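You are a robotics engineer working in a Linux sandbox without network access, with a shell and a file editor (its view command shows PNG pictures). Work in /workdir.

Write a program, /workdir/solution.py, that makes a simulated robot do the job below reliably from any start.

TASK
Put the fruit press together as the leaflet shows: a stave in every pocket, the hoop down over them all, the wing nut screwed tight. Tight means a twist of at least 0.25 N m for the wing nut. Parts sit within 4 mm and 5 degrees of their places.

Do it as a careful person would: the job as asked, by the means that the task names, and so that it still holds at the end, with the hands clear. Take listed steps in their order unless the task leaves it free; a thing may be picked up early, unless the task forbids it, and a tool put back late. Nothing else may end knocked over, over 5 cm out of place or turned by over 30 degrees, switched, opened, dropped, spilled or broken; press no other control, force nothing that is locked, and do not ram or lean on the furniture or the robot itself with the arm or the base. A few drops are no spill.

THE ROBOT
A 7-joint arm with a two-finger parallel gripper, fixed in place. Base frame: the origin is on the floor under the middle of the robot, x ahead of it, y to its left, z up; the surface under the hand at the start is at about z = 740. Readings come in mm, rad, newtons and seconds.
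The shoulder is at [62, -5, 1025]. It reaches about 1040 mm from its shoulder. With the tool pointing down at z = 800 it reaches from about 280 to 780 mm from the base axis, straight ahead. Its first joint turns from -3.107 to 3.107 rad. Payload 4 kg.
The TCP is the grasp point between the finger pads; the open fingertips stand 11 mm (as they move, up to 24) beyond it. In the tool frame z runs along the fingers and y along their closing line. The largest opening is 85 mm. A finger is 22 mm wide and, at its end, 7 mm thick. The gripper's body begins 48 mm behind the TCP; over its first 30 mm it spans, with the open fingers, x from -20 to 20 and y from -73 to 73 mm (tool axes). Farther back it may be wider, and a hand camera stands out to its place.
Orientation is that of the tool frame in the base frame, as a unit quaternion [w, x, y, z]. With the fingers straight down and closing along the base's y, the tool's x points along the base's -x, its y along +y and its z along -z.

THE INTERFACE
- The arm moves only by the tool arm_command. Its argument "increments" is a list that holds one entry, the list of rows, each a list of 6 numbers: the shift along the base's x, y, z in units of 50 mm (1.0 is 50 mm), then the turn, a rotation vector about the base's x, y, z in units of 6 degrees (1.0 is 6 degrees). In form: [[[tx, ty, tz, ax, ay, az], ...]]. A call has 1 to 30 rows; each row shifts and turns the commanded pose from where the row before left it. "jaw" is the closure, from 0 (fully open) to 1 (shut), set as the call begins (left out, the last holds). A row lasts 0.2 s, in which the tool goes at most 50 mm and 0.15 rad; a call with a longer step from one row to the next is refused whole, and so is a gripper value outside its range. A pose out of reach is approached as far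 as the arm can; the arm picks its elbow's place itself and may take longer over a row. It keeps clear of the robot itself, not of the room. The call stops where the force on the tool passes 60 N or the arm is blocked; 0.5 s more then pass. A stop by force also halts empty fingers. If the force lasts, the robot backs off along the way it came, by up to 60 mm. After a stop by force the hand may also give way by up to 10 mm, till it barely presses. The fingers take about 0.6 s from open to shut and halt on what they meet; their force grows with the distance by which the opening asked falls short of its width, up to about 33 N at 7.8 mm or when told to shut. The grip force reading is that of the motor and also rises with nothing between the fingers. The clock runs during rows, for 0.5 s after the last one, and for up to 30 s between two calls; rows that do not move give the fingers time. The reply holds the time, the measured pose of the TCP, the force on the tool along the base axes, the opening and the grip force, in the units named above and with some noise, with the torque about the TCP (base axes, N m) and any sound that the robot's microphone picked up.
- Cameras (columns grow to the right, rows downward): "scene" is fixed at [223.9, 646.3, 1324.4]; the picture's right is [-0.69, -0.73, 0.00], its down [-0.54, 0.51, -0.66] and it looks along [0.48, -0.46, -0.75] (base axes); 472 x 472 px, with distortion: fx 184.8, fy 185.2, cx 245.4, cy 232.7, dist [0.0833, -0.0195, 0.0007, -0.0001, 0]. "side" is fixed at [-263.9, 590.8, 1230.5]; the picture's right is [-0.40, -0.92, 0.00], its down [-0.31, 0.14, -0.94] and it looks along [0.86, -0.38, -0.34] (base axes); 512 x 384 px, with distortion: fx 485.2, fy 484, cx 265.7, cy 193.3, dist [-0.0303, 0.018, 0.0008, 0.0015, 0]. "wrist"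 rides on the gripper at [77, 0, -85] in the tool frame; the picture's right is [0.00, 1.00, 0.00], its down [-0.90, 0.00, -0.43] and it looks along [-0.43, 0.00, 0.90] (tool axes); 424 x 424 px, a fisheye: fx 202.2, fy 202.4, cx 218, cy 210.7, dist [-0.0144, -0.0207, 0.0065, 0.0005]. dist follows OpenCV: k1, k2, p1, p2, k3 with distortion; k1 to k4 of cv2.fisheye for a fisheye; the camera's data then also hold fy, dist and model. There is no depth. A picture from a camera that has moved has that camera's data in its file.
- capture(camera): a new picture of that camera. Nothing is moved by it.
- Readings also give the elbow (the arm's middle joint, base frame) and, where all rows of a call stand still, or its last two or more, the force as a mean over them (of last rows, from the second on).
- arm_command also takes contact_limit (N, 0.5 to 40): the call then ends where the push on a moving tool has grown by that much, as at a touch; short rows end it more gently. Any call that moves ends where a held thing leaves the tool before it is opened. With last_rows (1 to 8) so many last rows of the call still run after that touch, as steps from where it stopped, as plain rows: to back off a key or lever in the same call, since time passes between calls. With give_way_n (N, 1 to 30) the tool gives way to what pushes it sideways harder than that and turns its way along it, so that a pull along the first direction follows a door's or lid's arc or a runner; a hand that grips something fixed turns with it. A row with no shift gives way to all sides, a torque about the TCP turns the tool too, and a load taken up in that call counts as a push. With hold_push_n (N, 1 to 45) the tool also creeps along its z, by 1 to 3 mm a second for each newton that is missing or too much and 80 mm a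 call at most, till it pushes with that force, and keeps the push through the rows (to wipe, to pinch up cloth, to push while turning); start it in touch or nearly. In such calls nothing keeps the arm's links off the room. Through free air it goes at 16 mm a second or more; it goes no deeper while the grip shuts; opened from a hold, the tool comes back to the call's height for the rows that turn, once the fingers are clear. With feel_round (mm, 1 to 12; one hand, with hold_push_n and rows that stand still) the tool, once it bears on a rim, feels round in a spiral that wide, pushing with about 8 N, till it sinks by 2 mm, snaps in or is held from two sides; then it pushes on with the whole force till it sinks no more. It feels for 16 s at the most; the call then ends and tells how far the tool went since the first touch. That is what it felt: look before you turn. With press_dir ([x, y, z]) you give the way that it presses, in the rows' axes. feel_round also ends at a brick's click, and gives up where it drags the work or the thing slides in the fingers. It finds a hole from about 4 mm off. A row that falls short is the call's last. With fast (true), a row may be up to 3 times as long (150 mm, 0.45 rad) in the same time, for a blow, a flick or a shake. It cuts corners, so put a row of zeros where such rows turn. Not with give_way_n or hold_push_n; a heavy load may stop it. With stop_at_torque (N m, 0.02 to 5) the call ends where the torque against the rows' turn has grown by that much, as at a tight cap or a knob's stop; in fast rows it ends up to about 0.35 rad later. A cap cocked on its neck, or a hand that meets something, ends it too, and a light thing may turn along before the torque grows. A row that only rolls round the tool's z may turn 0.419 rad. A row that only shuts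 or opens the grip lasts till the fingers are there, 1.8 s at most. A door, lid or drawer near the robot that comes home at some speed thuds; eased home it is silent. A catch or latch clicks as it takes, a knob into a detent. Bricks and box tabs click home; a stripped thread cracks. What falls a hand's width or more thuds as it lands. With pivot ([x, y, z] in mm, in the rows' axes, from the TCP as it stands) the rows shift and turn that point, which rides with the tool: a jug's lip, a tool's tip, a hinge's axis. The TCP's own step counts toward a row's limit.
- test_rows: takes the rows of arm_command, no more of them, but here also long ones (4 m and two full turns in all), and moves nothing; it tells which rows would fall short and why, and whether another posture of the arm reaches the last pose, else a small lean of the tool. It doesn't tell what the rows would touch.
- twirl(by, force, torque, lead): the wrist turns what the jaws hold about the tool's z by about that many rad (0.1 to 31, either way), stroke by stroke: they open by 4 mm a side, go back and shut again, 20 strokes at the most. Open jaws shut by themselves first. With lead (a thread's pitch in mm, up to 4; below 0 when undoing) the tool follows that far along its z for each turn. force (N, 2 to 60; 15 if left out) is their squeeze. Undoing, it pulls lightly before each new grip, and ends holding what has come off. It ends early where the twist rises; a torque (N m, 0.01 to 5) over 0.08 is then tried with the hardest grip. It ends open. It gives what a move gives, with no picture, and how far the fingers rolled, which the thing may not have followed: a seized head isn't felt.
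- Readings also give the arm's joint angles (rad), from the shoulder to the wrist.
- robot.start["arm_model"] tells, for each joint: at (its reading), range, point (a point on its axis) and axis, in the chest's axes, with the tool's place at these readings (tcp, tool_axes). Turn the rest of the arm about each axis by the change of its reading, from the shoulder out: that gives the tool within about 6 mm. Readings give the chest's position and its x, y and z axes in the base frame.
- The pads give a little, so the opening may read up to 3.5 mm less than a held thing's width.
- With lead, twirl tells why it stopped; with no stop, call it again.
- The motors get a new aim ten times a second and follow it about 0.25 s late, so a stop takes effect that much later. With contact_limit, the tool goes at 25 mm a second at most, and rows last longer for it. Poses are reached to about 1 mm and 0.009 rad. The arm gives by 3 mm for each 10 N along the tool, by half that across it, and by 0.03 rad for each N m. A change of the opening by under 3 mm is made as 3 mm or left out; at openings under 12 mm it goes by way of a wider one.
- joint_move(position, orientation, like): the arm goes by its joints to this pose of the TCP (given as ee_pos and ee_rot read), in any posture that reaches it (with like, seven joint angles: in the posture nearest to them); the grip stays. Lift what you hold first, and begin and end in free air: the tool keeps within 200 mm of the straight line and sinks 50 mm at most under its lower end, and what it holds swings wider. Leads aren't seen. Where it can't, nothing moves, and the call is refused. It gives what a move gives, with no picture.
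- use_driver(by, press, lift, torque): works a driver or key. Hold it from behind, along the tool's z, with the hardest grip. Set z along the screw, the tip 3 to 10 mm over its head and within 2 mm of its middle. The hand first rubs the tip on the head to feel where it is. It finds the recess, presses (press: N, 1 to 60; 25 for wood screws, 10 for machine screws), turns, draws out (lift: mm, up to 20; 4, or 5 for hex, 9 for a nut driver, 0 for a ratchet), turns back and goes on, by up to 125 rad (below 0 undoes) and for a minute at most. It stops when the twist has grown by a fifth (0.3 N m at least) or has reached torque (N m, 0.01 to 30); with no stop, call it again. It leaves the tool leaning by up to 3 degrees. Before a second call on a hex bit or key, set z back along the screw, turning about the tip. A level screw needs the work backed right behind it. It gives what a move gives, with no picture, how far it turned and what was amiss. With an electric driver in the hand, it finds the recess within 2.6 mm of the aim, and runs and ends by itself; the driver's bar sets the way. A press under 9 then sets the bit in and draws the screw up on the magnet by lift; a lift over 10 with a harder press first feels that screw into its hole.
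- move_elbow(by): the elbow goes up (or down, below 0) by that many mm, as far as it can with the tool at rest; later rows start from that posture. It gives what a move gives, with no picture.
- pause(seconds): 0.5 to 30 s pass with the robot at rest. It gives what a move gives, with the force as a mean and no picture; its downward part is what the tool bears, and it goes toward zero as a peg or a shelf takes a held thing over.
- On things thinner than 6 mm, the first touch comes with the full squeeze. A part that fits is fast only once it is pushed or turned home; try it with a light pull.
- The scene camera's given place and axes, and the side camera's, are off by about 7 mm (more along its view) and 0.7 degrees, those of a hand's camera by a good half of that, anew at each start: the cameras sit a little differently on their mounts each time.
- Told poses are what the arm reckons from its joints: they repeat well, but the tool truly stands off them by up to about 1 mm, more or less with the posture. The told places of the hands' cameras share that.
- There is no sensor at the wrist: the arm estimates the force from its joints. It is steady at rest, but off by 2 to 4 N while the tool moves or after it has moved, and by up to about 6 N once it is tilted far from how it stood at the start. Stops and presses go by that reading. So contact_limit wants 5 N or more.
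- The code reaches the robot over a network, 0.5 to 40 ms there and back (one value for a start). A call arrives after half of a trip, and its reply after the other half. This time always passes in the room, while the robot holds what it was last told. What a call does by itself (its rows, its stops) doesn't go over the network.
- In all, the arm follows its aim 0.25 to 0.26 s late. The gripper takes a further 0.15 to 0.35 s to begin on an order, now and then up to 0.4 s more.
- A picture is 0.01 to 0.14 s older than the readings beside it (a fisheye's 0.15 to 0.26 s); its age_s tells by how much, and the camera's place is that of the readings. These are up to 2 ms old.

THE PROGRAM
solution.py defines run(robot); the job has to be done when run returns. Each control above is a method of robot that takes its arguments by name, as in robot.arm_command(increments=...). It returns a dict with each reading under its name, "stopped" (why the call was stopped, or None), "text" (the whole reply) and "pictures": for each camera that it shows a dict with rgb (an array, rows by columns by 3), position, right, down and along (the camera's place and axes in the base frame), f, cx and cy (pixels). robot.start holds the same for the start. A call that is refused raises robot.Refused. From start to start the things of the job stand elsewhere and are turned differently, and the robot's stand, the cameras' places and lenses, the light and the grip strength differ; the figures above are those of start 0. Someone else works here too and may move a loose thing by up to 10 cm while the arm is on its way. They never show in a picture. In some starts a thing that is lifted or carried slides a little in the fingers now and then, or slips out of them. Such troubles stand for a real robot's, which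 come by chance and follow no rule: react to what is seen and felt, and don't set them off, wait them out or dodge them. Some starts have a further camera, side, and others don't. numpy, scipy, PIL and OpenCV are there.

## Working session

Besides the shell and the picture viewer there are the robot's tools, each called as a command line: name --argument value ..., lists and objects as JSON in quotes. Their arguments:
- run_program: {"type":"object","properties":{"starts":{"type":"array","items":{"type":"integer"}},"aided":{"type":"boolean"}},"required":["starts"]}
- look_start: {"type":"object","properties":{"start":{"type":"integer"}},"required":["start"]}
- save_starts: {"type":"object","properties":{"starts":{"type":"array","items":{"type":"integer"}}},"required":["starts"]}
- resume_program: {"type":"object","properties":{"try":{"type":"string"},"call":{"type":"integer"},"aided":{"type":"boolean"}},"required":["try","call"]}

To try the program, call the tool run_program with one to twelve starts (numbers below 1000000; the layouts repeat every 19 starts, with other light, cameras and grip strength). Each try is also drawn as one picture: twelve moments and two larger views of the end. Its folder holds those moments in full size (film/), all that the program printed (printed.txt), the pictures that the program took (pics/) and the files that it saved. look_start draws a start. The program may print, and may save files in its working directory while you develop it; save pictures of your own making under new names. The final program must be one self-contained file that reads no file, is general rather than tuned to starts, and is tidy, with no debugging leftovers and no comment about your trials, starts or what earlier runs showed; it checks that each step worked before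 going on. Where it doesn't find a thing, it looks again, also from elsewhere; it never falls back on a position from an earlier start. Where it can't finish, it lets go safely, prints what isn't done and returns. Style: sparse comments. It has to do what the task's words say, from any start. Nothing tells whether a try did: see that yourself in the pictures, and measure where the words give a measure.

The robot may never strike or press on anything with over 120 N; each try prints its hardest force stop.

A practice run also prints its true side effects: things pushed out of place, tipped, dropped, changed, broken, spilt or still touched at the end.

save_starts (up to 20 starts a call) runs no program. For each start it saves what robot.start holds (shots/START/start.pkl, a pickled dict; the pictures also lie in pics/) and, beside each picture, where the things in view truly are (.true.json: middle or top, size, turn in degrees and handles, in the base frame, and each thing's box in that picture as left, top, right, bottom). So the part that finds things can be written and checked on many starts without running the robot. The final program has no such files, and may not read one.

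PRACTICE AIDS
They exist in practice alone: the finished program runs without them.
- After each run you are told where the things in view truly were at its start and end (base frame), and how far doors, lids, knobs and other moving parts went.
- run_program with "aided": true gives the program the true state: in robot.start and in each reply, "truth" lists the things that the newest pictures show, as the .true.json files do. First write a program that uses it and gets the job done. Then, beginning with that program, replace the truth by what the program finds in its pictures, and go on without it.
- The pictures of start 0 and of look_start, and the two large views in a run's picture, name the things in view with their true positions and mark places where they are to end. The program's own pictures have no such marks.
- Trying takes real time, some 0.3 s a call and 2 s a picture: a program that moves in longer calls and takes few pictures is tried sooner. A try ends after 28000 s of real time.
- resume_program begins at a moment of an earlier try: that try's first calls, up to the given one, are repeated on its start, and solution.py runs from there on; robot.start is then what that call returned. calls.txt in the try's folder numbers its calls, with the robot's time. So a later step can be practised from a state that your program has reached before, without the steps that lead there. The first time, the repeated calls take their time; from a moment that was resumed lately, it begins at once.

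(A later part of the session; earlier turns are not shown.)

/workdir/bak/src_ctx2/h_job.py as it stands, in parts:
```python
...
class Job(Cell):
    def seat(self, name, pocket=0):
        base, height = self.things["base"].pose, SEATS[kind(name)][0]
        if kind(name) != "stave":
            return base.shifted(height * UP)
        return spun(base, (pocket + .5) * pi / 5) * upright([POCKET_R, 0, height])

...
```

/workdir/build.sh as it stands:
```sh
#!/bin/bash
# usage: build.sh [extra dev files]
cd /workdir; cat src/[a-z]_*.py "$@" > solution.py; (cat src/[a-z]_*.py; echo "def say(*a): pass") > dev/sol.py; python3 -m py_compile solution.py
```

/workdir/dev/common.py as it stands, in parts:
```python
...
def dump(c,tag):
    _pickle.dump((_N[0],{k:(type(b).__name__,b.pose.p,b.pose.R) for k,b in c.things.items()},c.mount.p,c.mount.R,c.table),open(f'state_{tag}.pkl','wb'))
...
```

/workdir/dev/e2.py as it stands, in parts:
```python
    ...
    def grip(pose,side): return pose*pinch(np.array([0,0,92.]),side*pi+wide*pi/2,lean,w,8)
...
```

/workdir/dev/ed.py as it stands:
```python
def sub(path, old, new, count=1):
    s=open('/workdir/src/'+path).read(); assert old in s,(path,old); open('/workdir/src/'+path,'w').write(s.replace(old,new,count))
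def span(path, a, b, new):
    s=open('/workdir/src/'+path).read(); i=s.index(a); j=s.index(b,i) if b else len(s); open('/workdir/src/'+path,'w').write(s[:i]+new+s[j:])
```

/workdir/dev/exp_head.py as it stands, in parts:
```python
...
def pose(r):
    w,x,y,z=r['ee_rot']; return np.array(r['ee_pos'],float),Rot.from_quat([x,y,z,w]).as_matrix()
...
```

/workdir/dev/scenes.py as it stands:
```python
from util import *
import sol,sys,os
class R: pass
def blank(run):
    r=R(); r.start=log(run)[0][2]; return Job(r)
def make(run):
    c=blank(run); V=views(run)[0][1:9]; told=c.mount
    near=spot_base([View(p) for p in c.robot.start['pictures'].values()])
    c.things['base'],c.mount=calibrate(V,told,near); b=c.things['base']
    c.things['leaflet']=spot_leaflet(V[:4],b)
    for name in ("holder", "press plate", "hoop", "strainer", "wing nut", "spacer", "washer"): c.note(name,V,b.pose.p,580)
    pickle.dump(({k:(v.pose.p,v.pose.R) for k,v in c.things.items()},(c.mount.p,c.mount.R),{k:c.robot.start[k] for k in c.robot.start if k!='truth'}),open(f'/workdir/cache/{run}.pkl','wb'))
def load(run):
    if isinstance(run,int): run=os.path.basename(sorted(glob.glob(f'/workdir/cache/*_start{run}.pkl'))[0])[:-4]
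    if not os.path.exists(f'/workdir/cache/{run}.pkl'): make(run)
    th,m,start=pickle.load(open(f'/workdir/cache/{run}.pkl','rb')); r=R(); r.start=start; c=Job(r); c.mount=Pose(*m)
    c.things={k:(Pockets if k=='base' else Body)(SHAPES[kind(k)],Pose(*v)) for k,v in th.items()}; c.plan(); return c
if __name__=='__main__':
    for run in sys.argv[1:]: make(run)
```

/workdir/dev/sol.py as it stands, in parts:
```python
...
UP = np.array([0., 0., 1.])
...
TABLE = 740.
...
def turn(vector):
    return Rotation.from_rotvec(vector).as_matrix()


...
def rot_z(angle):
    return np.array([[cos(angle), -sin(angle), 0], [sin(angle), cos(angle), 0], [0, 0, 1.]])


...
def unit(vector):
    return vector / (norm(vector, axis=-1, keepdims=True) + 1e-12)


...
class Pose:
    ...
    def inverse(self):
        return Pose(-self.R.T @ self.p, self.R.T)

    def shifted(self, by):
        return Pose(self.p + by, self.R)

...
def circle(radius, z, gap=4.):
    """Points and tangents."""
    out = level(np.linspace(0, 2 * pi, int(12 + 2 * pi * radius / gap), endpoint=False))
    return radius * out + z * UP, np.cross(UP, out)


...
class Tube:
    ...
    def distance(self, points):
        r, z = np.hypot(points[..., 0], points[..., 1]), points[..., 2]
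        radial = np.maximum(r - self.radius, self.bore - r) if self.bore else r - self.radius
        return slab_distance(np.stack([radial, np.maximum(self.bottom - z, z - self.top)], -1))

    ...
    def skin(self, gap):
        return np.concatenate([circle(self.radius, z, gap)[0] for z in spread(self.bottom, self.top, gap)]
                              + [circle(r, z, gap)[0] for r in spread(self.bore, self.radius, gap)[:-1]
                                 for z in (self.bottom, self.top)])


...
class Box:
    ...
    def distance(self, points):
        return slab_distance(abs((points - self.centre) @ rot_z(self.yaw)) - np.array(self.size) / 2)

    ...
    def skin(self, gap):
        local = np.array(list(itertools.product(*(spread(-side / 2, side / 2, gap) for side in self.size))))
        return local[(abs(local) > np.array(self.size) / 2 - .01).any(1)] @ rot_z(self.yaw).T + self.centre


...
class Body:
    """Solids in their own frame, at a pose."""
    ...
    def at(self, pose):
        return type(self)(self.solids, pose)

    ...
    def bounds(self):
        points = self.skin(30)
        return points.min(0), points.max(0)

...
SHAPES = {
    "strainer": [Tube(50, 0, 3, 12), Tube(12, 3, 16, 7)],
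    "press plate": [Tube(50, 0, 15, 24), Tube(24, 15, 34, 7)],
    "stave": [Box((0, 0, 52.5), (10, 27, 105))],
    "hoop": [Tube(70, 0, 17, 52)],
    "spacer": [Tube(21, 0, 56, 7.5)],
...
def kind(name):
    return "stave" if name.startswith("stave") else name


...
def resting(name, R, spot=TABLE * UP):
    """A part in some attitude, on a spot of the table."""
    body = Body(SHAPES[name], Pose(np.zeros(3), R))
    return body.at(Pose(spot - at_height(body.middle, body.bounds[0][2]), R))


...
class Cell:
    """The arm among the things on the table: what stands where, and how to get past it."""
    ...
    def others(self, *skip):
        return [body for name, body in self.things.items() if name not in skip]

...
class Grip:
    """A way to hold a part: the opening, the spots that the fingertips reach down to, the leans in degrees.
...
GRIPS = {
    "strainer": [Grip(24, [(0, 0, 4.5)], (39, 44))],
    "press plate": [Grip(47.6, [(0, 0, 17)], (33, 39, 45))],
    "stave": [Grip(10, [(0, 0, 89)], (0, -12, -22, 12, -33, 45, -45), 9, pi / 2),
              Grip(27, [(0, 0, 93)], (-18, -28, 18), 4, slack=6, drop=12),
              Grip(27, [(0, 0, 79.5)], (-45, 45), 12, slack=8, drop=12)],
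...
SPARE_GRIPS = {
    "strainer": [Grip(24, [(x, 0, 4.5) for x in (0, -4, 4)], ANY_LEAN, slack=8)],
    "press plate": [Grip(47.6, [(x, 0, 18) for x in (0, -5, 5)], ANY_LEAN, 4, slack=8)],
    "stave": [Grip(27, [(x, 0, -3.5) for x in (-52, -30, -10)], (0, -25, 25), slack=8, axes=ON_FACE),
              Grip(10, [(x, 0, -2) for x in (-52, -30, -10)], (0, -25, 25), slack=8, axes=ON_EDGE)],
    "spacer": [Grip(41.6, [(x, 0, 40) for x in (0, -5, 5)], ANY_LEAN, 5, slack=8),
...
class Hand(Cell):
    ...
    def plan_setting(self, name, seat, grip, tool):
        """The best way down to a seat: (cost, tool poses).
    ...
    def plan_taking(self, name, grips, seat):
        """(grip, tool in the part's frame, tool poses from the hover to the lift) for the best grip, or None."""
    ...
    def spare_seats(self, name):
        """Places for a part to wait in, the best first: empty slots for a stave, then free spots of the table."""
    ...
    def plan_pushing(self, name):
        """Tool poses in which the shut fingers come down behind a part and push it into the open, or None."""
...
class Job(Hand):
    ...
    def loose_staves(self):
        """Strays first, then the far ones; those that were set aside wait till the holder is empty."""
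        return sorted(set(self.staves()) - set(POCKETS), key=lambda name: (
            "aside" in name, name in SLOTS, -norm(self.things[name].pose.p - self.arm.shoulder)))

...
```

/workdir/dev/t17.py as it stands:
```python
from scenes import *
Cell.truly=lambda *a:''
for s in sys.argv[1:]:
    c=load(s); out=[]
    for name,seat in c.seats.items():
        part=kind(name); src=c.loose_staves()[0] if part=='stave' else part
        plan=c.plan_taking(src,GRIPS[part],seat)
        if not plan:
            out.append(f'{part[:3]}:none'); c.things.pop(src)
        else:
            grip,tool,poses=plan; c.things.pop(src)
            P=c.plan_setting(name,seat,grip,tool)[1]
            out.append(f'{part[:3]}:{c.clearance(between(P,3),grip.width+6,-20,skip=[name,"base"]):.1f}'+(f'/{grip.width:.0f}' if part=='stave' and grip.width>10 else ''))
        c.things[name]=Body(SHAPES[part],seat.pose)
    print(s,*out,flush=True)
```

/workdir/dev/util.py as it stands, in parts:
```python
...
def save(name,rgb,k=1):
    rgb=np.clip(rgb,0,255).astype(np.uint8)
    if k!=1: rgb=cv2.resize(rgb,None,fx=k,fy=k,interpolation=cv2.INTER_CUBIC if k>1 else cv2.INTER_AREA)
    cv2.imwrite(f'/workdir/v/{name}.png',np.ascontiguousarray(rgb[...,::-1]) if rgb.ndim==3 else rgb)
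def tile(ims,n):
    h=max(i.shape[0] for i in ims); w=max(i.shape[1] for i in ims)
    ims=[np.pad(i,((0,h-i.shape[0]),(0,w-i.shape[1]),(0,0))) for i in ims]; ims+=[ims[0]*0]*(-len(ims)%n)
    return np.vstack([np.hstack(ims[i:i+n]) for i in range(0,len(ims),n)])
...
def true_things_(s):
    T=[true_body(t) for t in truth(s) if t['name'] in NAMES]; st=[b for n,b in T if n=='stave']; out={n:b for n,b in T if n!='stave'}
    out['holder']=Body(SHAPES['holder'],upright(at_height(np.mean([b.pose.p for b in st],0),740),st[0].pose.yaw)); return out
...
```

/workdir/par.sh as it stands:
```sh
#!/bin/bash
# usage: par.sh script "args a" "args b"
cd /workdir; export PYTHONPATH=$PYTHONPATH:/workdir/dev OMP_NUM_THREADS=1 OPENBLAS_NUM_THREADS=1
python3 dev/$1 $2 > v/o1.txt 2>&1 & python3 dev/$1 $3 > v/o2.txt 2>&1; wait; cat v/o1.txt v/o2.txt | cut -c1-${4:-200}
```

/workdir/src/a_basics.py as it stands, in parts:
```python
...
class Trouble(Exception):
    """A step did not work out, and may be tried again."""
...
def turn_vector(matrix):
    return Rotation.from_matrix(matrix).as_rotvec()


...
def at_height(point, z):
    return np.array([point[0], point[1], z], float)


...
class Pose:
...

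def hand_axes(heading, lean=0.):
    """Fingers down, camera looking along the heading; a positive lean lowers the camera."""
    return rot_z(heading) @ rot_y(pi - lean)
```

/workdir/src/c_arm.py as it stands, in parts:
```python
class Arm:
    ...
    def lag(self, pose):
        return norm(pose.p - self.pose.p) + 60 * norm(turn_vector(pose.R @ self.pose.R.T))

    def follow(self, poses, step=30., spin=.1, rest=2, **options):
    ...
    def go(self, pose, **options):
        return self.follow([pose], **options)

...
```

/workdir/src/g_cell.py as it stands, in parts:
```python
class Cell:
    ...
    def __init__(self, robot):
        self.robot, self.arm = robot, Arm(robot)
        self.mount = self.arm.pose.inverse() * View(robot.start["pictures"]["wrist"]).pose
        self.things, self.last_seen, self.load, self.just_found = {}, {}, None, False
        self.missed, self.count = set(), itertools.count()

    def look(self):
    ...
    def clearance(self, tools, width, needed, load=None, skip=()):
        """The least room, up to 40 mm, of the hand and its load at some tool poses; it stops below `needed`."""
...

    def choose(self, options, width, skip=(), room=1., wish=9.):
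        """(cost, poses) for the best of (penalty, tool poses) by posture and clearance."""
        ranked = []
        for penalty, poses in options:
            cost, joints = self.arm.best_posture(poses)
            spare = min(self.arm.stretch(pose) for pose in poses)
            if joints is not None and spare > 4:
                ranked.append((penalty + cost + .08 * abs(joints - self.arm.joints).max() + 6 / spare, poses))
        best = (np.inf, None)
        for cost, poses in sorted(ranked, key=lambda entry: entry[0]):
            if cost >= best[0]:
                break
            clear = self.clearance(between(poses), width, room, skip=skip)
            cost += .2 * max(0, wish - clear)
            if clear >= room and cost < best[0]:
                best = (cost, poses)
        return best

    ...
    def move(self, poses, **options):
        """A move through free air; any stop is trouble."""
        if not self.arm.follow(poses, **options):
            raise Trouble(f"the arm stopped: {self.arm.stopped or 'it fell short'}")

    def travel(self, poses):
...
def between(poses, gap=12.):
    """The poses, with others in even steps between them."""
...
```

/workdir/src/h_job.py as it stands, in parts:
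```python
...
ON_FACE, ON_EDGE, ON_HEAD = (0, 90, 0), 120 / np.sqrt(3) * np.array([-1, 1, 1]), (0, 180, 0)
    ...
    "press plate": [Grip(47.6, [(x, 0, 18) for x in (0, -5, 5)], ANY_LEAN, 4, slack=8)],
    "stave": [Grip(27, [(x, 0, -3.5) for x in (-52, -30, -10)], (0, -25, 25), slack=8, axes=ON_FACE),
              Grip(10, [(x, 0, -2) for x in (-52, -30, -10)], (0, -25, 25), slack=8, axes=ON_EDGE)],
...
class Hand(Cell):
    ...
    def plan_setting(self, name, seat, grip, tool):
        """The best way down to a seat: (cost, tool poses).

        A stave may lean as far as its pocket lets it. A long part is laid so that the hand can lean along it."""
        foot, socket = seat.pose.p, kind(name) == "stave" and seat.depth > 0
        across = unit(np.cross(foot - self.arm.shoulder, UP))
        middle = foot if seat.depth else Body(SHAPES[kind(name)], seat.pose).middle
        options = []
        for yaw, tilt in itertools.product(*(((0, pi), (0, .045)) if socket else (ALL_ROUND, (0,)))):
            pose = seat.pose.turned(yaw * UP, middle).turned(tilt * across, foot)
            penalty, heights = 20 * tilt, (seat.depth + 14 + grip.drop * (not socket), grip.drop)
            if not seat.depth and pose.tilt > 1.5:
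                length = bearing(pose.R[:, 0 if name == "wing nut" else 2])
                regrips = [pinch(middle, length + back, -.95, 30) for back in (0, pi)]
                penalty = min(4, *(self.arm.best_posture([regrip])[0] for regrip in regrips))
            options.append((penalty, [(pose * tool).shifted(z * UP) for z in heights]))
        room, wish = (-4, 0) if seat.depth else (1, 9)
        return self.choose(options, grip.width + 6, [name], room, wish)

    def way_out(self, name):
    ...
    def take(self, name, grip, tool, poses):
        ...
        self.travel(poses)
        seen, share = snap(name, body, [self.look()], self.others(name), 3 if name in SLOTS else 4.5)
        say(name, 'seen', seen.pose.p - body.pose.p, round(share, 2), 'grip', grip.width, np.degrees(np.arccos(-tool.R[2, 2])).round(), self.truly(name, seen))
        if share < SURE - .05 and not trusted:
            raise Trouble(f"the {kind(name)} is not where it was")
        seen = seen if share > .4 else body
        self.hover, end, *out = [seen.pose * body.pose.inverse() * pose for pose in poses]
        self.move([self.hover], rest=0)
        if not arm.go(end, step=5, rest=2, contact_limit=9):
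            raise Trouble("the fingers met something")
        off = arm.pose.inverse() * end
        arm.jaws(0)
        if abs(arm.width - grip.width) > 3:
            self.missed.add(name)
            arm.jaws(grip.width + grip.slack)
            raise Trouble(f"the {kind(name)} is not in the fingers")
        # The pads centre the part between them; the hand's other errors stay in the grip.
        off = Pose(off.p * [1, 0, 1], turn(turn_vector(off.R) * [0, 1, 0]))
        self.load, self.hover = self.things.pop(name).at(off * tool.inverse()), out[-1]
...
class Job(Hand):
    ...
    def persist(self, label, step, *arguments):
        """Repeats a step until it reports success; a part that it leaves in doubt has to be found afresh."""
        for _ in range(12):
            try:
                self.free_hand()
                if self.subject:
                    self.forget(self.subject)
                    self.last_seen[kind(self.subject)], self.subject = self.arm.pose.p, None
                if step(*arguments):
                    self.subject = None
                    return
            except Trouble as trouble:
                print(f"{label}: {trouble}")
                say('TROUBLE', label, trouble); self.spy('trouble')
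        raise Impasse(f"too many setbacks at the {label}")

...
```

```bash
cd /workdir && ./p.sh <<'E'
from ed import *
sub('h_job.py','''        room, wish = (-4, 0) if seat.depth else (1, 9)
        return self.choose(options, grip.width + 6, [name], room, wish)
''','''        # The links' rough model may overlap the rod a little, but not a thing as thin as a stave.
        width, (room, wish) = grip.width + 6, (-4, 0) if seat.depth else (1, 9)
        options = [(penalty, poses) for penalty, poses in options
                   if not socket or self.clearance(between(poses), width, 0, skip=[name, "base"]) >= 0]
        return self.choose(options, width, [name], room, wish)
''')
sub('g_cell.py','''        self.missed, self.count = set(), itertools.count()
''','''        self.missed, self.bumps, self.count = set(), [], itertools.count()
''')
sub('g_cell.py','''    def choose(self, options''','''    def barred(self, poses):
        """Whether the hand has twice been stopped on a way like this, at whatever height."""
        return sum(any(gap_between(bump, Pose(at_height(pose.p, bump.p[2]), pose.R)) < 15 for pose in poses)
                   for bump in self.bumps) >= 2

    def choose(self, options''')
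sub('g_cell.py','''            if joints is not None and spare > 4:''','''            if joints is not None and spare > 4 and not self.barred(poses):''')
sub('g_cell.py','''        if not self.arm.follow(poses, **options):
            raise''','''        if not self.arm.follow(poses, **options):
            self.bumps.append(self.arm.pose)
            raise''')
sub('h_job.py','''        if not arm.go(end, step=5, rest=2, contact_limit=9):
            raise Trouble("the fingers met something")
''','''        self.move([end], step=5, contact_limit=9)
''')
sub('h_job.py','''                    self.subject = None
                    return
''','''                    self.subject, self.bumps = None, []
                    return
''')
sub('c_arm.py','''        return norm(pose.p - self.pose.p) + 60 * norm(turn_vector(pose.R @ self.pose.R.T))
''','''        return gap_between(pose, self.pose)
''')
sub('a_basics.py','''def hand_axes(''','''def gap_between(a, b):
    return norm(a.p - b.p) + 60 * norm(turn_vector(a.R @ b.R.T))


def hand_axes(''')
E
./build.sh dev/spy.py dev/record.py; sed -i 's/-20,skip=\[name,"base"\]):.1f}/-20,skip=[name]):.1f}/' dev/t17.py; L=($(ls cache | grep start | sed 's/.pkl//' | awk -F start '!seen[$2%19]++')); time ./par.sh t17.py "${L[*]:0:3}" "${L[*]:14}" 220; cat dev/mc.py | head -70
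```

```text
014_start0 str:4.6 pre:6.2 sta:-3.1 sta:-3.1 sta:-3.1 sta:-3.1 sta:-3.1 sta:-3.1 sta:-3.1 sta:-3.1 sta:-3.1 sta:-3.1 hoo:4.3 spa:14.1 was:2.1 win:16.3
014_start1 str:4.6 pre:6.2 sta:-3.1 sta:-3.1 sta:-3.1 sta:-3.1 sta:-3.1 sta:-3.1 sta:-3.1 sta:-3.1 sta:-3.1 sta:-3.1 hoo:2.9 spa:13.7 was:2.1 win:12.0
014_start2 str:4.6 pre:6.2 sta:-3.1 sta:-3.1 sta:-3.1 sta:-3.1 sta:-3.1 sta:-3.1 sta:-3.1 sta:-3.1 sta:-3.1 sta:-3.1 hoo:1.9 spa:13.7 was:2.1 win:12.0
015_start8 str:4.6 pre:6.2 sta:-3.1 sta:-3.1 sta:-3.1 sta:-3.1 sta:-3.1 sta:-3.1 sta:-3.1 sta:-3.1 sta:-3.1 sta:-3.1 hoo:1.9 spa:13.7 was:2.1 win:12.0
015_start9 str:4.6 pre:6.2 sta:-1.1 sta:-3.1 sta:-3.1 sta:-3.1 sta:-3.1 sta:-3.1 sta:-3.1 sta:-3.1 sta:-3.1 sta:-3.1 hoo:1.9 spa:14.4 was:2.1 win:12.0
024_start168 str:4.6 pre:6.2 sta:-3.1 sta:-3.1 sta:-3.1 sta:-3.1 sta:-3.1 sta:-3.1 sta:-3.1 sta:-3.1 sta:-3.1 sta:-3.1 hoo:1.9 spa:13.7 was:2.1 win:12.0
from scenes import *
import time
def advance(c,upto):
    racked=[k for k in SLOTS]
    for seat in c.seats.values():
        if seat.name==upto: return
        k=racked.pop() if kind(seat.name)=='stave' else seat.name
        c.things[seat.name]=c.things.pop(k).at(seat.pose)
def status(c,name):
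    if c.plan_taking(name,GRIPS[name],c.seats[name]): return 'ok'
    if any(c.plan_taking(name,SPARE_GRIPS.get(name,GRIPS[name]),q) for q in c.spare_seats(name)[:1]): return 'aside'
    return 'NONE'
if __name__=='__main__':
    rng=np.random.default_rng(int(sys.argv[1]))
    for it in range(int(sys.argv[2])):
        s=rng.integers(16); name=rng.choice(['strainer','press plate','hoop','spacer','washer','wing nut']); c=load(int(s)); c.things['spacer']=true_things_(s)['spacer']; b=c.things['base'].pose
        while True:
            r=rng.uniform(0,35)+{'strainer':135,'press plate':143,'hoop':155,'spacer':116,'washer':104,'wing nut':112}[name]; a=rng.uniform(-2.3,2.3)
            body=Body(SHAPES[name],upright(b([r*cos(a),r*sin(a),-52]),rng.uniform(0,pi))); sk=body.skin(4)
            if min(o.distance(sk).min() for o in c.others(name))>.3: break
        c.things[name]=body; t0=time.time()
        early=status(c,name) if name not in('strainer','press plate') else '-'; advance(c,name); late=status(c,name)
        print(s,name,round(r),round(np.degrees(a)),'dist',round(norm((body.pose.p-c.arm.shoulder)[:2])),early,late,round(time.time()-t0),flush=True)
real	0m14.885s
user	0m27.020s
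sys	0m0.116s
```

```bash
cd /workdir && cat > dev/t18.py <<'E'
from scenes import *
import time
Cell.truly=lambda *a:''
rng=np.random.default_rng(int(sys.argv[1]))
for it in range(int(sys.argv[2])):
    s=int(rng.integers(16)); c=load(s); c.things['spacer']=true_things_(s)['spacer']; b=c.things['base'].pose; k=int(rng.integers(10)); n=0
    for name,seat in c.seats.items():
        part=kind(name); src=c.loose_staves()[0] if part=='stave' else part
        if part=='stave':
            if n==k: break
            n+=1
        c.things[name]=c.things.pop(src).at(seat.pose)
    a=c.things.pop(src).pose.p
    while True:
        u=rng.uniform(-.2,1); spot=at_height(a+u*(seat.pose.p-a)+rng.normal(0,50,3),TABLE)
        body=resting('stave',rot_z(rng.uniform(0,2*pi))@turn(radians((0,90,0) if rng.uniform()<.85 else (90,0,0))),spot); sk=body.skin(4)
        if min(o.distance(sk).min() for o in c.others())>.3: break
    src='stave astray 99'; c.things[src]=body; t0=time.time(); out=[]
    for step in range(11):
        if c.plan_taking(src,GRIPS['stave'],seat): out.append('OK'); break
        for q in c.spare_seats(src):
            plan=c.plan_taking(src,GRIPS['stave']+SPARE_GRIPS['stave'],q)
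            if plan:
                grip,tool,_=plan; c.things.pop(src); P=c.plan_setting(q.name,q,grip,tool)[1]
                src=q.name; c.things[src]=Body(SHAPES['stave'],(P[-1]*tool.inverse()).shifted(-grip.drop*UP) if not q.depth else q.pose); out.append('slot' if q.depth else 'table'); break
        else:
            P=c.plan_pushing(src) if c.things[src].bounds[0][2]<TABLE+4 else None
            if not P: out.append('NONE'); break
            d=P[2].p-P[1].p; c.things[src]=c.things[src].at(c.things[src].pose.shifted(d*(1-10/norm(d)))); out.append('push')
    else: out.append('LOOP')
    print(s,k,b.inverse()(spot)[:2].round(),'dist',round(norm((spot-c.arm.shoulder)[:2])),*out,round(time.time()-t0),flush=True)
E
time timeout 560 ./par.sh t18.py "1 22" "2 22"
```

```text
7 5 [  -5. -114.] dist 583 push NONE 16
5 0 [-142. -488.] dist 756 slot OK 0
15 2 [  60. -153.] dist 484 table OK 2
12 2 [-109.  -60.] dist 691 NONE 2
7 9 [151. -23.] dist 431 slot OK 1
10 3 [ 102. -460.] dist 616 slot OK 0
12 7 [  31. -135.] dist 547 NONE 4
14 8 [  71. -120.] dist 474 table OK 5
7 4 [  -2. -377.] dist 649 table OK 3
9 2 [ -44. -173.] dist 654 table slot OK 1
13 3 [-94. -62.] dist 618 NONE 4
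0 3 [  60. -134.] dist 528 OK 0
9 9 [  61. -295.] dist 560 push table OK 3
12 7 [ 128. -148.] dist 450 slot OK 1
12 6 [  77. -170.] dist 502 OK 0
5 4 [  97. -326.] dist 470 OK 0
15 0 [243.   9.] dist 432 table slot OK 2
3 0 [-87.  77.] dist 736 push NONE 7
8 7 [ 57. 149.] dist 519 OK 0
2 1 [ -63. -151.] dist 594 table slot OK 4
8 9 [227. -90.] dist 351 OK 0
1 0 [-148. -174.] dist 729 NONE 1
13 2 [ -91. -116.] dist 629 table slot OK 2
12 5 [  44. -197.] dist 538 push NONE 5
11 2 [-104.  -32.] dist 651 NONE 3
13 9 [ -93. -119.] dist 632 slot OK 1
12 6 [ 138. -308.] dist 472 table OK 2
10 1 [  24. -143.] dist 603 table slot OK 1
9 1 [  79. -238.] dist 534 table slot OK 1
6 4 [ -69. -409.] dist 731 table slot OK 2
3 3 [ -73. -181.] dist 653 NONE 3
7 8 [138. -68.] dist 440 OK 0
1 6 [  38. -352.] dist 551 OK 0
0 6 [115. -93.] dist 485 slot OK 1
13 8 [ 61. -85.] dist 475 push NONE 11
1 4 [-108.  -77.] dist 704 NONE 2
6 2 [  41. -113.] dist 591 slot OK 1
15 3 [122. -18.] dist 498 slot OK 1
2 1 [ -46. -127.] dist 575 slot OK 1
11 6 [ 13. -96.] dist 523 NONE 5
8 3 [ -15. -148.] dist 600 table OK 5
10 5 [ 127. -426.] dist 577 OK 0
13 1 [  20. -135.] dist 531 push slot OK 5
2 0 [ -46. -166.] dist 578 table slot OK 3
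real	0m57.675s
user	1m53.354s
sys	0m0.197s
```

```bash
cd /workdir && for r in 019 024 025 026 027 028; do grep -H "" runs/${r}_*/printed.txt | grep -v "put together\|calls " | sed 's/runs.//; s/.printed.txt//; s/the commanded pose.*//' | cut -c1-130 | uniq; done; grep -l "astray\|noted stave" runs/0{19,24,25,26}_*/notes.txt
```

```text
019_start57:hoop: the arm stopped: stopped in row 8: the held thing left the tool; 
019_start57:hoop: the arm stopped: the held thing left the tool; 
019_start59:hoop: the arm stopped: stopped in row 3: the held thing left the tool; 
019_start59:hoop: the arm stopped: stopped in row 7: the held thing left the tool; 
019_start59:hoop: the arm stopped: stopped in row 3: the held thing left the tool; 
019_start59:spacer: the spacer did not come up
019_start59:spacer: the arm stopped: stopped in row 5: the held thing left the tool; 
019_start59:Stopped: the spacer is not to be found. Not done: spacer, washer, wing nut, tightening.
019_start62:strainer: the strainer is not where it was
019_start63:stave in pocket 6: the stave did not come up
019_start64:Stopped: the strainer is not to be found. Not done: strainer, press plate, stave in pocket 5, stave in pocket 6, stave
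019_start66:strainer: the strainer did not come up
019_start66:hoop: the hoop is not where it was
019_start67:stave in pocket 3: the stave did not come up
019_start67:hoop: the arm stopped: stopped in row 6: the held thing left the tool; 
024_start164:hoop: the arm stopped: the held thing left the tool; 
024_start167:press plate: the press plate is not where it was
024_start170:hoop: the arm stopped: stopped in row 7: the held thing left the tool; 
024_start172:strainer: the arm stopped: stopped in row 5: the held thing left the tool; 
024_start173:strainer: the strainer is not in the fingers
025_start178:hoop: the hoop did not come up
025_start179:washer: the arm stopped: stopped in row 5: the held thing left the tool; 
025_start179:wing nut: the wing nut does not go in
025_start180:press plate: the press plate did not come up
025_start180:stave in pocket 2: the stave is not in the fingers
025_start185:press plate: the press plate is not where it was
025_start186:strainer: the strainer is not in the fingers
025_start186:washer: the arm stopped: stopped in row 5: the held thing left the tool; 
025_start186:wing nut: the arm stopped: stopped in row 5: the held thing left the tool; 
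025_start186:wing nut: the wing nut did not come up
025_start187:press plate: the press plate is not where it was
026_start190:stave in pocket 1: the arm stopped: stopped in row 2: the held thing left the tool; 
026_start192:press plate: the press plate did not come up
026_start193:wing nut: the arm stopped: stopped in row 7: the held thing left the tool; 
026_start194:hoop: the hoop is not in the fingers
026_start199:strainer: the strainer is not in the fingers
027_start200:strainer: the strainer is not where it was
027_start204:hoop: the hoop did not come up
027_start204:hoop: the hoop is not in the fingers
027_start204:spacer: the spacer did not come up
027_start205:strainer: the arm stopped: stopped in row 6: the held thing left the tool; 
027_start206:washer: the washer did not come up
027_start207:press plate: the press plate did not come up
027_start209:hoop: the arm stopped: stopped in row 5: the held thing left the tool; 
027_start209:washer: the arm stopped: stopped in row 5: the held thing left the tool; 
027_start211:stave in pocket 4: the arm stopped: the held thing left the tool; 
027_start211:stave in pocket 4: the arm stopped: stopped in row 5: the force on the tool changed by as much as was asked; 
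027_start211:stave in pocket 4: the arm stopped: stopped in row 3: the force on the tool changed by as much as was asked; 
027_start211:Stopped: too many setbacks at the stave in pocket 4. Not done: stave in pocket 4, stave in pocket 7, stave in pocket 
028_start211:press plate: the arm stopped: stopped in row 4: the held thing left the tool; 
028_start211:stave in pocket 8: the stave did not come up
028_start211:washer: the washer did not come up
runs/019_start63/notes.txt
```

```bash
cd /workdir && python3 - <<'E'
s=open('dev/t18.py').read()
s=s.replace("    print(s,k,","    if out[-1]!='OK': pickle.dump((s,src,seat.name,{k:(v.pose.p,v.pose.R) for k,v in c.things.items()}),open(f'/workdir/v/none_{sys.argv[1]}_{it}.pkl','wb'))\n    print(it,s,k,")
open('dev/t18.py','w').write(s)
E
rm -f v/none_*; ./par.sh t18.py "1 22" "2 22" | grep -c NONE; cat > dev/t19.py <<'E'
from scenes import *
def get(f):
    s,src,sn,th=pickle.load(open(f,'rb')); c=load(s)
    c.things={k:(Pockets if k=='base' else Body)(SHAPES[kind(k)],Pose(*v)) for k,v in th.items()}; return c,src,c.seats[sn]
if __name__=='__main__':
    ims=[]
    for f in sorted(glob.glob('/workdir/v/none_*.pkl'))[:12]:
        c,src,seat=get(f); B=c.things['base'].pose.inverse(); im=np.full((330,330,3),255,np.uint8)
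        px=lambda P:(np.c_[B(P)[:,1],B(P)[:,0]]*.6+[200,165]).astype(int)
        for k,b in c.things.items():
            P=b.skin(4 if k!='leaflet' else 8)
            for u,z in zip(px(P),P[:,2]): cv2.circle(im,tuple(map(int,u)),1,(255,0,0) if k==src else (0,0,0) if z<TABLE+25 else (170,170,200),-1)
        u=px(np.array([c.things[src].middle,c.things[src].middle+100*unit(at_height(c.arm.shoulder-c.things[src].middle,0))])); cv2.line(im,tuple(map(int,u[0])),tuple(map(int,u[1])),(0,160,0),2)
        cv2.putText(im,f[-10:-4],(3,320),0,.5,(0,0,0)); im[0]=0; im[:,0]=0; ims.append(im)
    save('none',tile(ims,4))
E
PYTHONPATH=$PYTHONPATH:dev python3 dev/t19.py
```

```text
12
```

View /workdir/v/none.png

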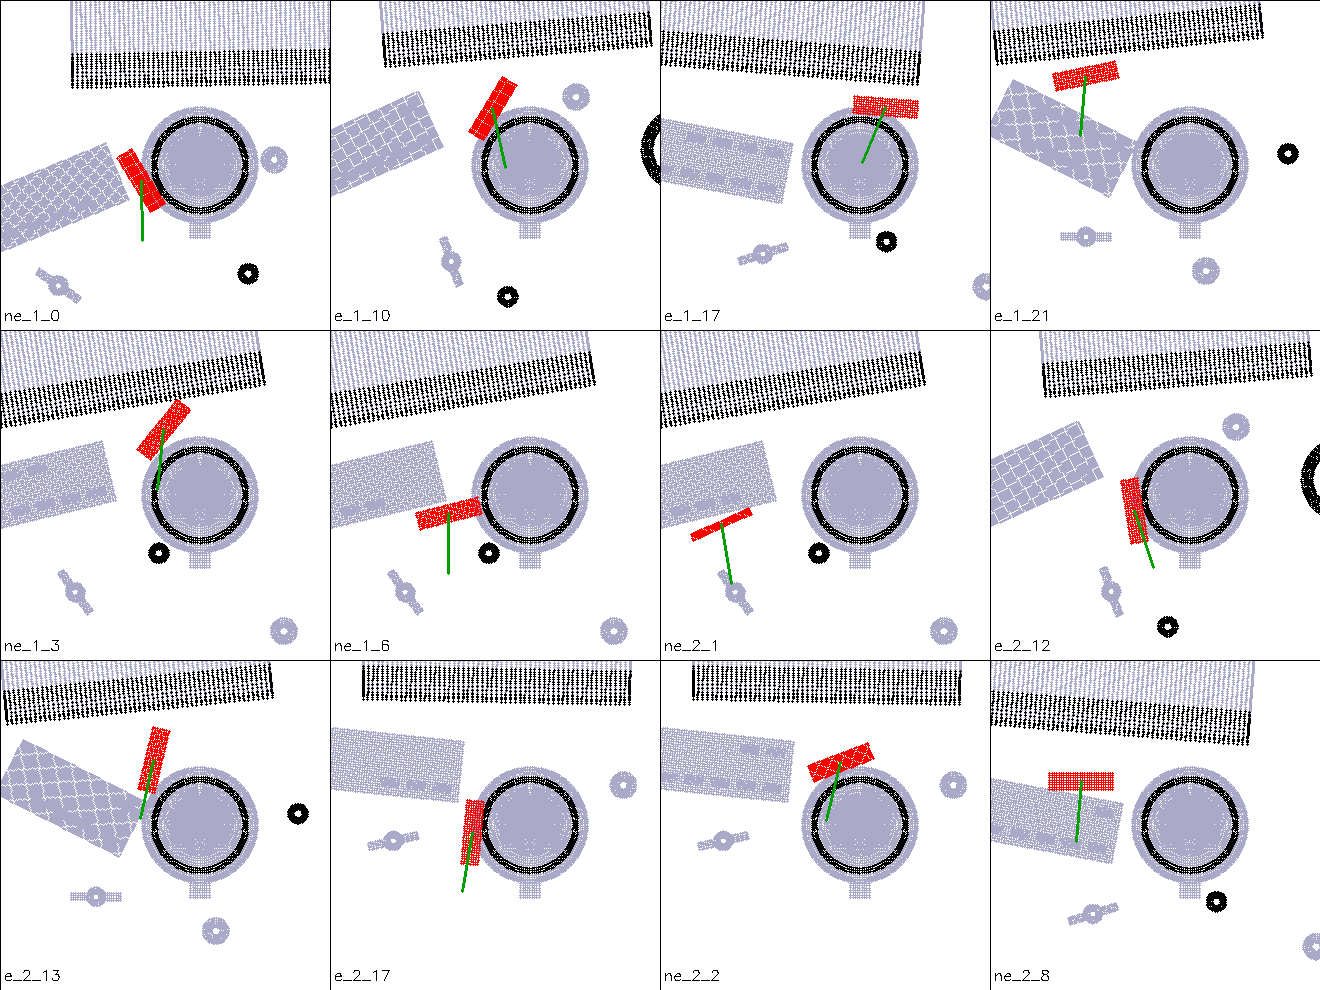

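```bash
cd /workdir && cat > dev/t20.py <<'E'
from t19 import *
import time
Cell.truly=lambda *a:''
def solve(c,src,seat):
    out=[]
    for step in range(8):
        if c.plan_taking(src,GRIPS['stave'],seat): out.append('OK'); break
        for q in c.spare_seats(src):
            plan=c.plan_taking(src,GRIPS['stave']+sol.SPARE_GRIPS['stave'],q)
            if plan:
                grip,tool,_=plan; c.things.pop(src); P=c.plan_setting(q.name,q,grip,tool)[1]
                src=q.name; c.things[src]=Body(SHAPES['stave'],(P[-1]*tool.inverse()).shifted(-grip.drop*UP) if not q.depth else q.pose); out.append('slot' if q.depth else 'table'); break
        else:
            P=c.plan_pushing(src) if c.things[src].bounds[0][2]<TABLE+4 else None
            if not P: out.append('NONE'); break
            d=P[2].p-P[1].p; c.things[src]=c.things[src].at(c.things[src].pose.shifted(d*(1-10/norm(d)))); out.append('push')
    return out
if __name__=='__main__':
  if 'more' in sys.argv:
    sol.SPARE_GRIPS['stave']=[Grip(27, [(x, 0, -3.5) for x in (-52, -30, -10, -4)], (0, -25, 25,-45,45), slack=8, axes=ON_FACE),
              Grip(10, [(x, 0, -2) for x in (-52, -30, -10,-4)], (0, -25, 25,-45,45), slack=8, axes=ON_EDGE)]
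  for f in sorted(glob.glob('/workdir/v/none_*.pkl'))[:12]:
    t0=time.time(); c,src,seat=get(f); a=solve(c,src,seat)
    c,src,seat=get(f)
    for k in SLOTS: c.things.pop(k,None)
    last=[q for q in c.seats.values() if kind(q.name)=='stave']
    for q in last[:-1]: c.things[q.name]=Body(SHAPES['stave'],q.pose)
    print(f[-10:-4],a,solve(c,src,last[-1]),round(time.time()-t0),flush=True)
E
./par.sh t20.py "x" "more"
```

```text
ne_1_0 ['NONE'] ['NONE'] 19
e_1_10 ['NONE'] ['NONE'] 7
e_1_17 ['NONE'] ['NONE'] 6
e_1_21 ['NONE'] ['table', 'OK'] 2
ne_1_3 ['NONE'] ['NONE'] 5
ne_1_6 ['NONE'] ['NONE'] 7
ne_2_1 ['NONE'] ['table', 'slot', 'OK'] 5
e_2_12 ['NONE'] ['NONE'] 11
e_2_13 ['NONE'] ['NONE'] 5
e_2_17 ['NONE'] ['NONE'] 12
ne_2_2 ['NONE'] ['NONE'] 6
ne_2_8 ['NONE'] ['push', 'table', 'OK'] 7
ne_1_0 ['NONE'] ['NONE'] 21
e_1_10 ['table', 'OK'] ['table', 'slot', 'OK'] 4
e_1_17 ['NONE'] ['NONE'] 7
e_1_21 ['NONE'] ['table', 'OK'] 2
ne_1_3 ['NONE'] ['NONE'] 6
ne_1_6 ['NONE'] ['NONE'] 9
ne_2_1 ['NONE'] ['table', 'slot', 'OK'] 8
e_2_12 ['NONE'] ['NONE'] 14
e_2_13 ['NONE'] ['NONE'] 7
e_2_17 ['NONE'] ['NONE'] 13
ne_2_2 ['NONE'] ['NONE'] 7
ne_2_8 ['NONE'] ['table', 'OK'] 5
```

```bash
cd /workdir && ./p.sh <<'E'
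from ed import *
sub('h_job.py','''(-52, -30, -10)], (0, -25, 25), slack=8, axes=ON_FACE)''','''(-52, -30, -10, -4)], (0, -25, 25, -45, 45), slack=8, axes=ON_FACE)''')
E
sed -i "s/^_ODDS=.*/_ODDS={'stave':.2,'strainer':0,'press plate':0,'hoop':0,'spacer':0,'washer':0,'wing nut':0}/" dev/fault.py
./build.sh dev/spy.py dev/fault.py dev/record.py; cat n.sh r.sh
```

```text
#!/bin/bash
d=$(ls -d /workdir/runs/${1:-*}* | tail -1); grep -v 'stopped in row [0-9]*: the force on the tool changed' $d/notes.txt | cut -c1-${2:-200}
#!/bin/bash
# recovery-relevant notes of a run, from the first trouble on
./n.sh $1 ${2:-230} | grep -v -e ' cand ' -e 'colours' -e ' colour ' -e seated -e 'sits stave' -e socket -e 'stave in slot .* seen' -e 'lifted' -e 'stroke' -e ' nip ' -e 'in hand' | sed -n '/DROPPED\|TROUBLE/,$p' | sed 's/array//g; s/\.,/,/g; s/  */ /g'
```

run_program --starts '[211,192,173,165,168,170]' --aided true

```text
start 211: the program ran to its end; ended at 1609 s after 708 calls; force stops 0; side effects: none; picture: runs/030_start211/film.png
truly, at the start (base frame, mm): oak stave middle [181.0, 512.0, 800.0], turned -65.0 degrees; oak stave middle [200.0, 472.0, 800.0], turned -65.0 degrees; oak stave middle [218.0, 433.0, 800.0], turned -65.0 degrees; oak stave middle [237.0, 393.0, 800.0], turned -65.0 degrees; oak stave middle [256.0, 353.0, 800.0], turned -65.0 degrees; oak stave middle [235.0, 538.0, 800.0], turned -65.0 degrees; oak stave middle [254.0, 498.0, 800.0], turned -65.0 degrees; oak stave middle [273.0, 458.0, 800.0], turned -65.0 degrees; oak stave middle [291.0, 418.0, 800.0], turned -65.0 degrees; oak stave middle [310.0, 379.0, 800.0], turned -65.0 degrees; strainer disc middle [522.0, 156.0, 748.0], turned -155.0 degrees; press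 plate middle [654.0, -94.0, 757.0], turned 18.0 degrees; spacer block middle [363.0, 280.0, 768.0], turned 106.0 degrees; thrust washer middle [646.0, 319.0, 745.0], turned -29.0 degrees; top hoop middle [822.0, 40.0, 748.0], turned 119.0 degrees; wing nut middle [345.0, 598.0, 753.0], turned 66.0 degrees
truly, at the end (base frame, mm): oak stave middle [552.0, 302.0, 823.0], turned -99.0 degrees; oak stave middle [536.0, 270.0, 823.0], turned 45.0 degrees; oak stave middle [504.0, 254.0, 823.0], turned -171.0 degrees; oak stave middle [468.0, 260.0, 823.0], turned -27.0 degrees; oak stave middle [443.0, 285.0, 823.0], turned -63.0 degrees; oak stave middle [546.0, 338.0, 823.0], turned -63.0 degrees; oak stave middle [521.0, 363.0, 823.0], turned -27.0 degrees; oak stave middle [486.0, 369.0, 823.0], turned -171.0 degrees; oak stave middle [454.0, 351.0, 823.0], turned -135.0 degrees; oak stave middle [438.0, 320.0, 823.0], turned -99.0 degrees; strainer disc middle [494.0, 312.0, 800.0], turned -151.0 degrees; press plate middle [495.0, 311.0, 825.0], turned 63.0 degrees; spacer block middle [495.0, 312.0, 870.0], turned 104.0 degrees; thrust washer middle [495.0, 311.0, 903.0], turned -32.0 degrees; top hoop middle [495.0, 310.0, 870.0], turned 90.0 degrees; wing nut middle [495.0, 311.0, 921.0], turned -3.0 degrees
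stave in pocket 6: injected slip
stave in pocket 7: the arm stopped: stopped in row 1: the held thing left the tool; the commanded pose is now the measured one
stave in pocket 7: the stave is not in the fingers
stave in pocket 7: the stave did not come up
stave in pocket 9: injected slip
The press is put together and the wing nut is tight.
calls 708 real 1423 s cpu 260 s

start 192: the program ran to its end; ended at 1509 s after 706 calls; force stops 0; side effects: none; picture: runs/030_start192/film.png
truly, at the start (base frame, mm): oak stave middle [181.0, 512.0, 800.0], turned -65.0 degrees; oak stave middle [200.0, 472.0, 800.0], turned -65.0 degrees; oak stave middle [218.0, 433.0, 800.0], turned -65.0 degrees; oak stave middle [237.0, 393.0, 800.0], turned -65.0 degrees; oak stave middle [256.0, 353.0, 800.0], turned -65.0 degrees; oak stave middle [235.0, 538.0, 800.0], turned -65.0 degrees; oak stave middle [254.0, 498.0, 800.0], turned -65.0 degrees; oak stave middle [273.0, 458.0, 800.0], turned -65.0 degrees; oak stave middle [291.0, 418.0, 800.0], turned -65.0 degrees; oak stave middle [310.0, 379.0, 800.0], turned -65.0 degrees; strainer disc middle [522.0, 156.0, 748.0], turned -155.0 degrees; press plate middle [654.0, -94.0, 757.0], turned 18.0 degrees; spacer block middle [363.0, 280.0, 768.0], turned 106.0 degrees; thrust washer middle [646.0, 319.0, 745.0], turned -29.0 degrees; top hoop middle [822.0, 40.0, 748.0], turned 119.0 degrees; wing nut middle [345.0, 598.0, 753.0], turned 66.0 degrees
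truly, at the end (base frame, mm): 
stave in pocket 1: injected slip
stave in pocket 10: injected slip
The press is put together and the wing nut is tight.
calls 706 real 1416 s cpu 178 s

start 173: the program ran to its end; ended at 1406 s after 640 calls; force stops 0; side effects: none; picture: runs/030_start173/film.png
truly, at the start (base frame, mm): oak stave middle [181.0, 512.0, 800.0], turned -65.0 degrees; oak stave middle [200.0, 472.0, 800.0], turned -65.0 degrees; oak stave middle [218.0, 433.0, 800.0], turned -65.0 degrees; oak stave middle [237.0, 393.0, 800.0], turned -65.0 degrees; oak stave middle [256.0, 353.0, 800.0], turned -65.0 degrees; oak stave middle [235.0, 538.0, 800.0], turned -65.0 degrees; oak stave middle [254.0, 498.0, 800.0], turned -65.0 degrees; oak stave middle [273.0, 458.0, 800.0], turned -65.0 degrees; oak stave middle [291.0, 418.0, 800.0], turned -65.0 degrees; oak stave middle [310.0, 379.0, 800.0], turned -65.0 degrees; strainer disc middle [522.0, 156.0, 748.0], turned -155.0 degrees; press plate middle [654.0, -94.0, 757.0], turned 18.0 degrees; spacer block middle [363.0, 280.0, 768.0], turned 106.0 degrees; thrust washer middle [646.0, 319.0, 745.0], turned -29.0 degrees; top hoop middle [822.0, 40.0, 748.0], turned 119.0 degrees; wing nut middle [345.0, 598.0, 753.0], turned 66.0 degrees
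truly, at the end (base frame, mm): oak stave middle [552.0, 303.0, 823.0], turned -99.0 degrees; oak stave middle [535.0, 270.0, 823.0], turned -135.0 degrees; oak stave middle [438.0, 320.0, 823.0], turned -99.0 degrees; oak stave middle [469.0, 259.0, 823.0], turned -27.0 degrees; oak stave middle [443.0, 285.0, 823.0], turned -63.0 degrees; oak stave middle [546.0, 338.0, 823.0], turned -63.0 degrees; oak stave middle [521.0, 363.0, 823.0], turned -27.0 degrees; oak stave middle [486.0, 369.0, 823.0], turned -171.0 degrees; oak stave middle [454.0, 352.0, 823.0], turned -135.0 degrees; oak stave middle [504.0, 254.0, 823.0], turned 9.0 degrees; strainer disc middle [494.0, 312.0, 800.0], turned -151.0 degrees; press plate middle [495.0, 310.0, 825.0], turned 63.0 degrees; spacer block middle [495.0, 312.0, 870.0], turned 105.0 degrees; thrust washer middle [494.0, 311.0, 903.0], turned -31.0 degrees; top hoop middle [494.0, 312.0, 870.0], turned -135.0 degrees; wing nut middle [495.0, 311.0, 921.0], turned 44.0 degrees
stave in pocket 7: injected slip
stave in pocket 2: injected slip
stave in pocket 10: injected slip
The press is put together and the wing nut is tight.
calls 640 real 1273 s cpu 178 s

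start 165: the program ran to its end; ended at 1090 s after 547 calls; force stops 0; side effects: none; picture: runs/030_start165/film.png
truly, at the start (base frame, mm): oak stave middle [537.0, 410.0, 800.0], turned -66.0 degrees; oak stave middle [555.0, 370.0, 800.0], turned -66.0 degrees; oak stave middle [572.0, 330.0, 800.0], turned -66.0 degrees; oak stave middle [590.0, 289.0, 800.0], turned -66.0 degrees; oak stave middle [608.0, 249.0, 800.0], turned -66.0 degrees; oak stave middle [592.0, 434.0, 800.0], turned -66.0 degrees; oak stave middle [610.0, 394.0, 800.0], turned -66.0 degrees; oak stave middle [627.0, 354.0, 800.0], turned -66.0 degrees; oak stave middle [645.0, 314.0, 800.0], turned -66.0 degrees; oak stave middle [663.0, 273.0, 800.0], turned -66.0 degrees; strainer disc middle [419.0, -157.0, 748.0], turned 12.0 degrees; press plate middle [412.0, -303.0, 757.0], turned -4.0 degrees; spacer block middle [683.0, -7.0, 768.0], turned -52.0 degrees; thrust washer middle [350.0, 107.0, 745.0], turned -167.0 degrees; top hoop middle [596.0, -188.0, 748.0], turned 4.0 degrees; wing nut middle [409.0, 201.0, 753.0], turned 19.0 degrees
truly, at the end (base frame, mm): oak stave middle [570.0, 12.0, 823.0], turned -180.0 degrees; oak stave middle [536.0, 116.0, 823.0], turned -144.0 degrees; oak stave middle [536.0, 23.0, 823.0], turned -36.0 degrees; oak stave middle [515.0, 88.0, 823.0], turned -108.0 degrees; oak stave middle [515.0, 52.0, 823.0], turned -72.0 degrees; oak stave middle [625.0, 88.0, 823.0], turned -72.0 degrees; oak stave middle [625.0, 52.0, 823.0], turned -108.0 degrees; oak stave middle [605.0, 117.0, 823.0], turned -36.0 degrees; oak stave middle [604.0, 23.0, 823.0], turned 36.0 degrees; oak stave middle [570.0, 128.0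, 823.0], turned 180.0 degrees; strainer disc middle [570.0, 69.0, 800.0], turned 7.0 degrees; press plate middle [570.0, 70.0, 825.0], turned -16.0 degrees; spacer block middle [570.0, 69.0, 870.0], turned -52.0 degrees; thrust washer middle [571.0, 70.0, 903.0], turned -180.0 degrees; top hoop middle [571.0, 71.0, 870.0], turned 41.0 degrees; wing nut middle [570.0, 70.0, 921.0], turned -4.0 degrees
stave in pocket 8: injected slip
The press is put together and the wing nut is tight.
calls 547 real 1012 s cpu 63 s

start 168: the program ran to its end; ended at 1118 s after 528 calls; force stops 0; side effects: none; picture: runs/030_start168/film.png
truly, at the start (base frame, mm): oak stave middle [252.0, 474.0, 800.0], turned -50.0 degrees; oak stave middle [281.0, 440.0, 800.0], turned -50.0 degrees; oak stave middle [309.0, 406.0, 800.0], turned -50.0 degrees; oak stave middle [337.0, 373.0, 800.0], turned -50.0 degrees; oak stave middle [366.0, 339.0, 800.0], turned -50.0 degrees; oak stave middle [298.0, 512.0, 800.0], turned -50.0 degrees; oak stave middle [327.0, 479.0, 800.0], turned -50.0 degrees; oak stave middle [355.0, 445.0, 800.0], turned -50.0 degrees; oak stave middle [383.0, 411.0, 800.0], turned -50.0 degrees; oak stave middle [412.0, 378.0, 800.0], turned -50.0 degrees; strainer disc middle [446.0, 164.0, 748.0], turned 98.0 degrees; press plate middle [614.0, -76.0, 757.0], turned -60.0 degrees; spacer block middle [475.0, 432.0, 768.0], turned -16.0 degrees; thrust washer middle [631.0, 217.0, 745.0], turned -38.0 degrees; top hoop middle [784.0, 18.0, 748.0], turned -12.0 degrees; wing nut middle [306.0, 295.0, 753.0], turned 146.0 degrees
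truly, at the end (base frame, mm): oak stave middle [490.0, 317.0, 823.0], turned -135.0 degrees; oak stave middle [539.0, 219.0, 823.0], turned -171.0 degrees; oak stave middle [473.0, 285.0, 823.0], turned -99.0 degrees; oak stave middle [504.0, 224.0, 823.0], turned -27.0 degrees; oak stave middle [479.0, 249.0, 823.0], turned -63.0 degrees; oak stave middle [582.0, 302.0, 823.0], turned -63.0 degrees; oak stave middle [557.0, 327.0, 823.0], turned -27.0 degrees; oak stave middle [587.0, 267.0, 823.0], turned -99.0 degrees; oak stave middle [521.0, 333.0, 823.0], turned -171.0 degrees; oak stave middle [571.0, 235.0, 823.0], turned -135.0 degrees; strainer disc middle [530.0, 276.0, 800.0], turned 140.0 degrees; press plate middle [530.0, 275.0, 825.0], turned -26.0 degrees; spacer block middle [531.0, 277.0, 870.0], turned -31.0 degrees; thrust washer middle [530.0, 276.0, 903.0], turned -29.0 degrees; top hoop middle [531.0, 276.0, 870.0], turned 31.0 degrees; wing nut middle [530.0, 276.0, 921.0], turned 131.0 degrees
stave in pocket 7: injected slip
The press is put together and the wing nut is tight.
calls 528 real 966 s cpu 95 s

start 170: the program ran to its end; ended at 1662 s after 758 calls; force stops 0; side effects: none; picture: runs/030_start170/film.png
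truly, at the start (base frame, mm): oak stave middle [533.0, 391.0, 800.0], turned -64.0 degrees; oak stave middle [553.0, 352.0, 800.0], turned -64.0 degrees; oak stave middle [572.0, 312.0, 800.0], turned -64.0 degrees; oak stave middle [591.0, 273.0, 800.0], turned -64.0 degrees; oak stave middle [611.0, 233.0, 800.0], turned -64.0 degrees; oak stave middle [587.0, 418.0, 800.0], turned -64.0 degrees; oak stave middle [606.0, 378.0, 800.0], turned -64.0 degrees; oak stave middle [626.0, 339.0, 800.0], turned -64.0 degrees; oak stave middle [645.0, 299.0, 800.0], turned -64.0 degrees; oak stave middle [665.0, 260.0, 800.0], turned -64.0 degrees; strainer disc middle [428.0, 9.0, 748.0], turned 5.0 degrees; press plate middle [575.0, -63.0, 757.0], turned -121.0 degrees; spacer block middle [710.0, 58.0, 768.0], turned -41.0 degrees; thrust washer middle [382.0, 212.0, 745.0], turned -46.0 degrees; top hoop middle [753.0, -250.0, 748.0], turned 89.0 degrees; wing nut middle [447.0, 430.0, 753.0], turned -73.0 degrees
truly, at the end (base frame, mm): 
press plate: the press plate is not where it was
press plate: the press plate did not come up
press plate: the press plate did not come up
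stave in pocket 4: injected slip
stave in pocket 8: injected slip
stave in pocket 3: the stave is not in the fingers
stave in pocket 3: the stave is not in the fingers
stave in pocket 10: the stave is not in the fingers
stave in pocket 10: injected slip
The press is put together and the wing nut is tight.
calls 758 real 1505 s cpu 335 s
```

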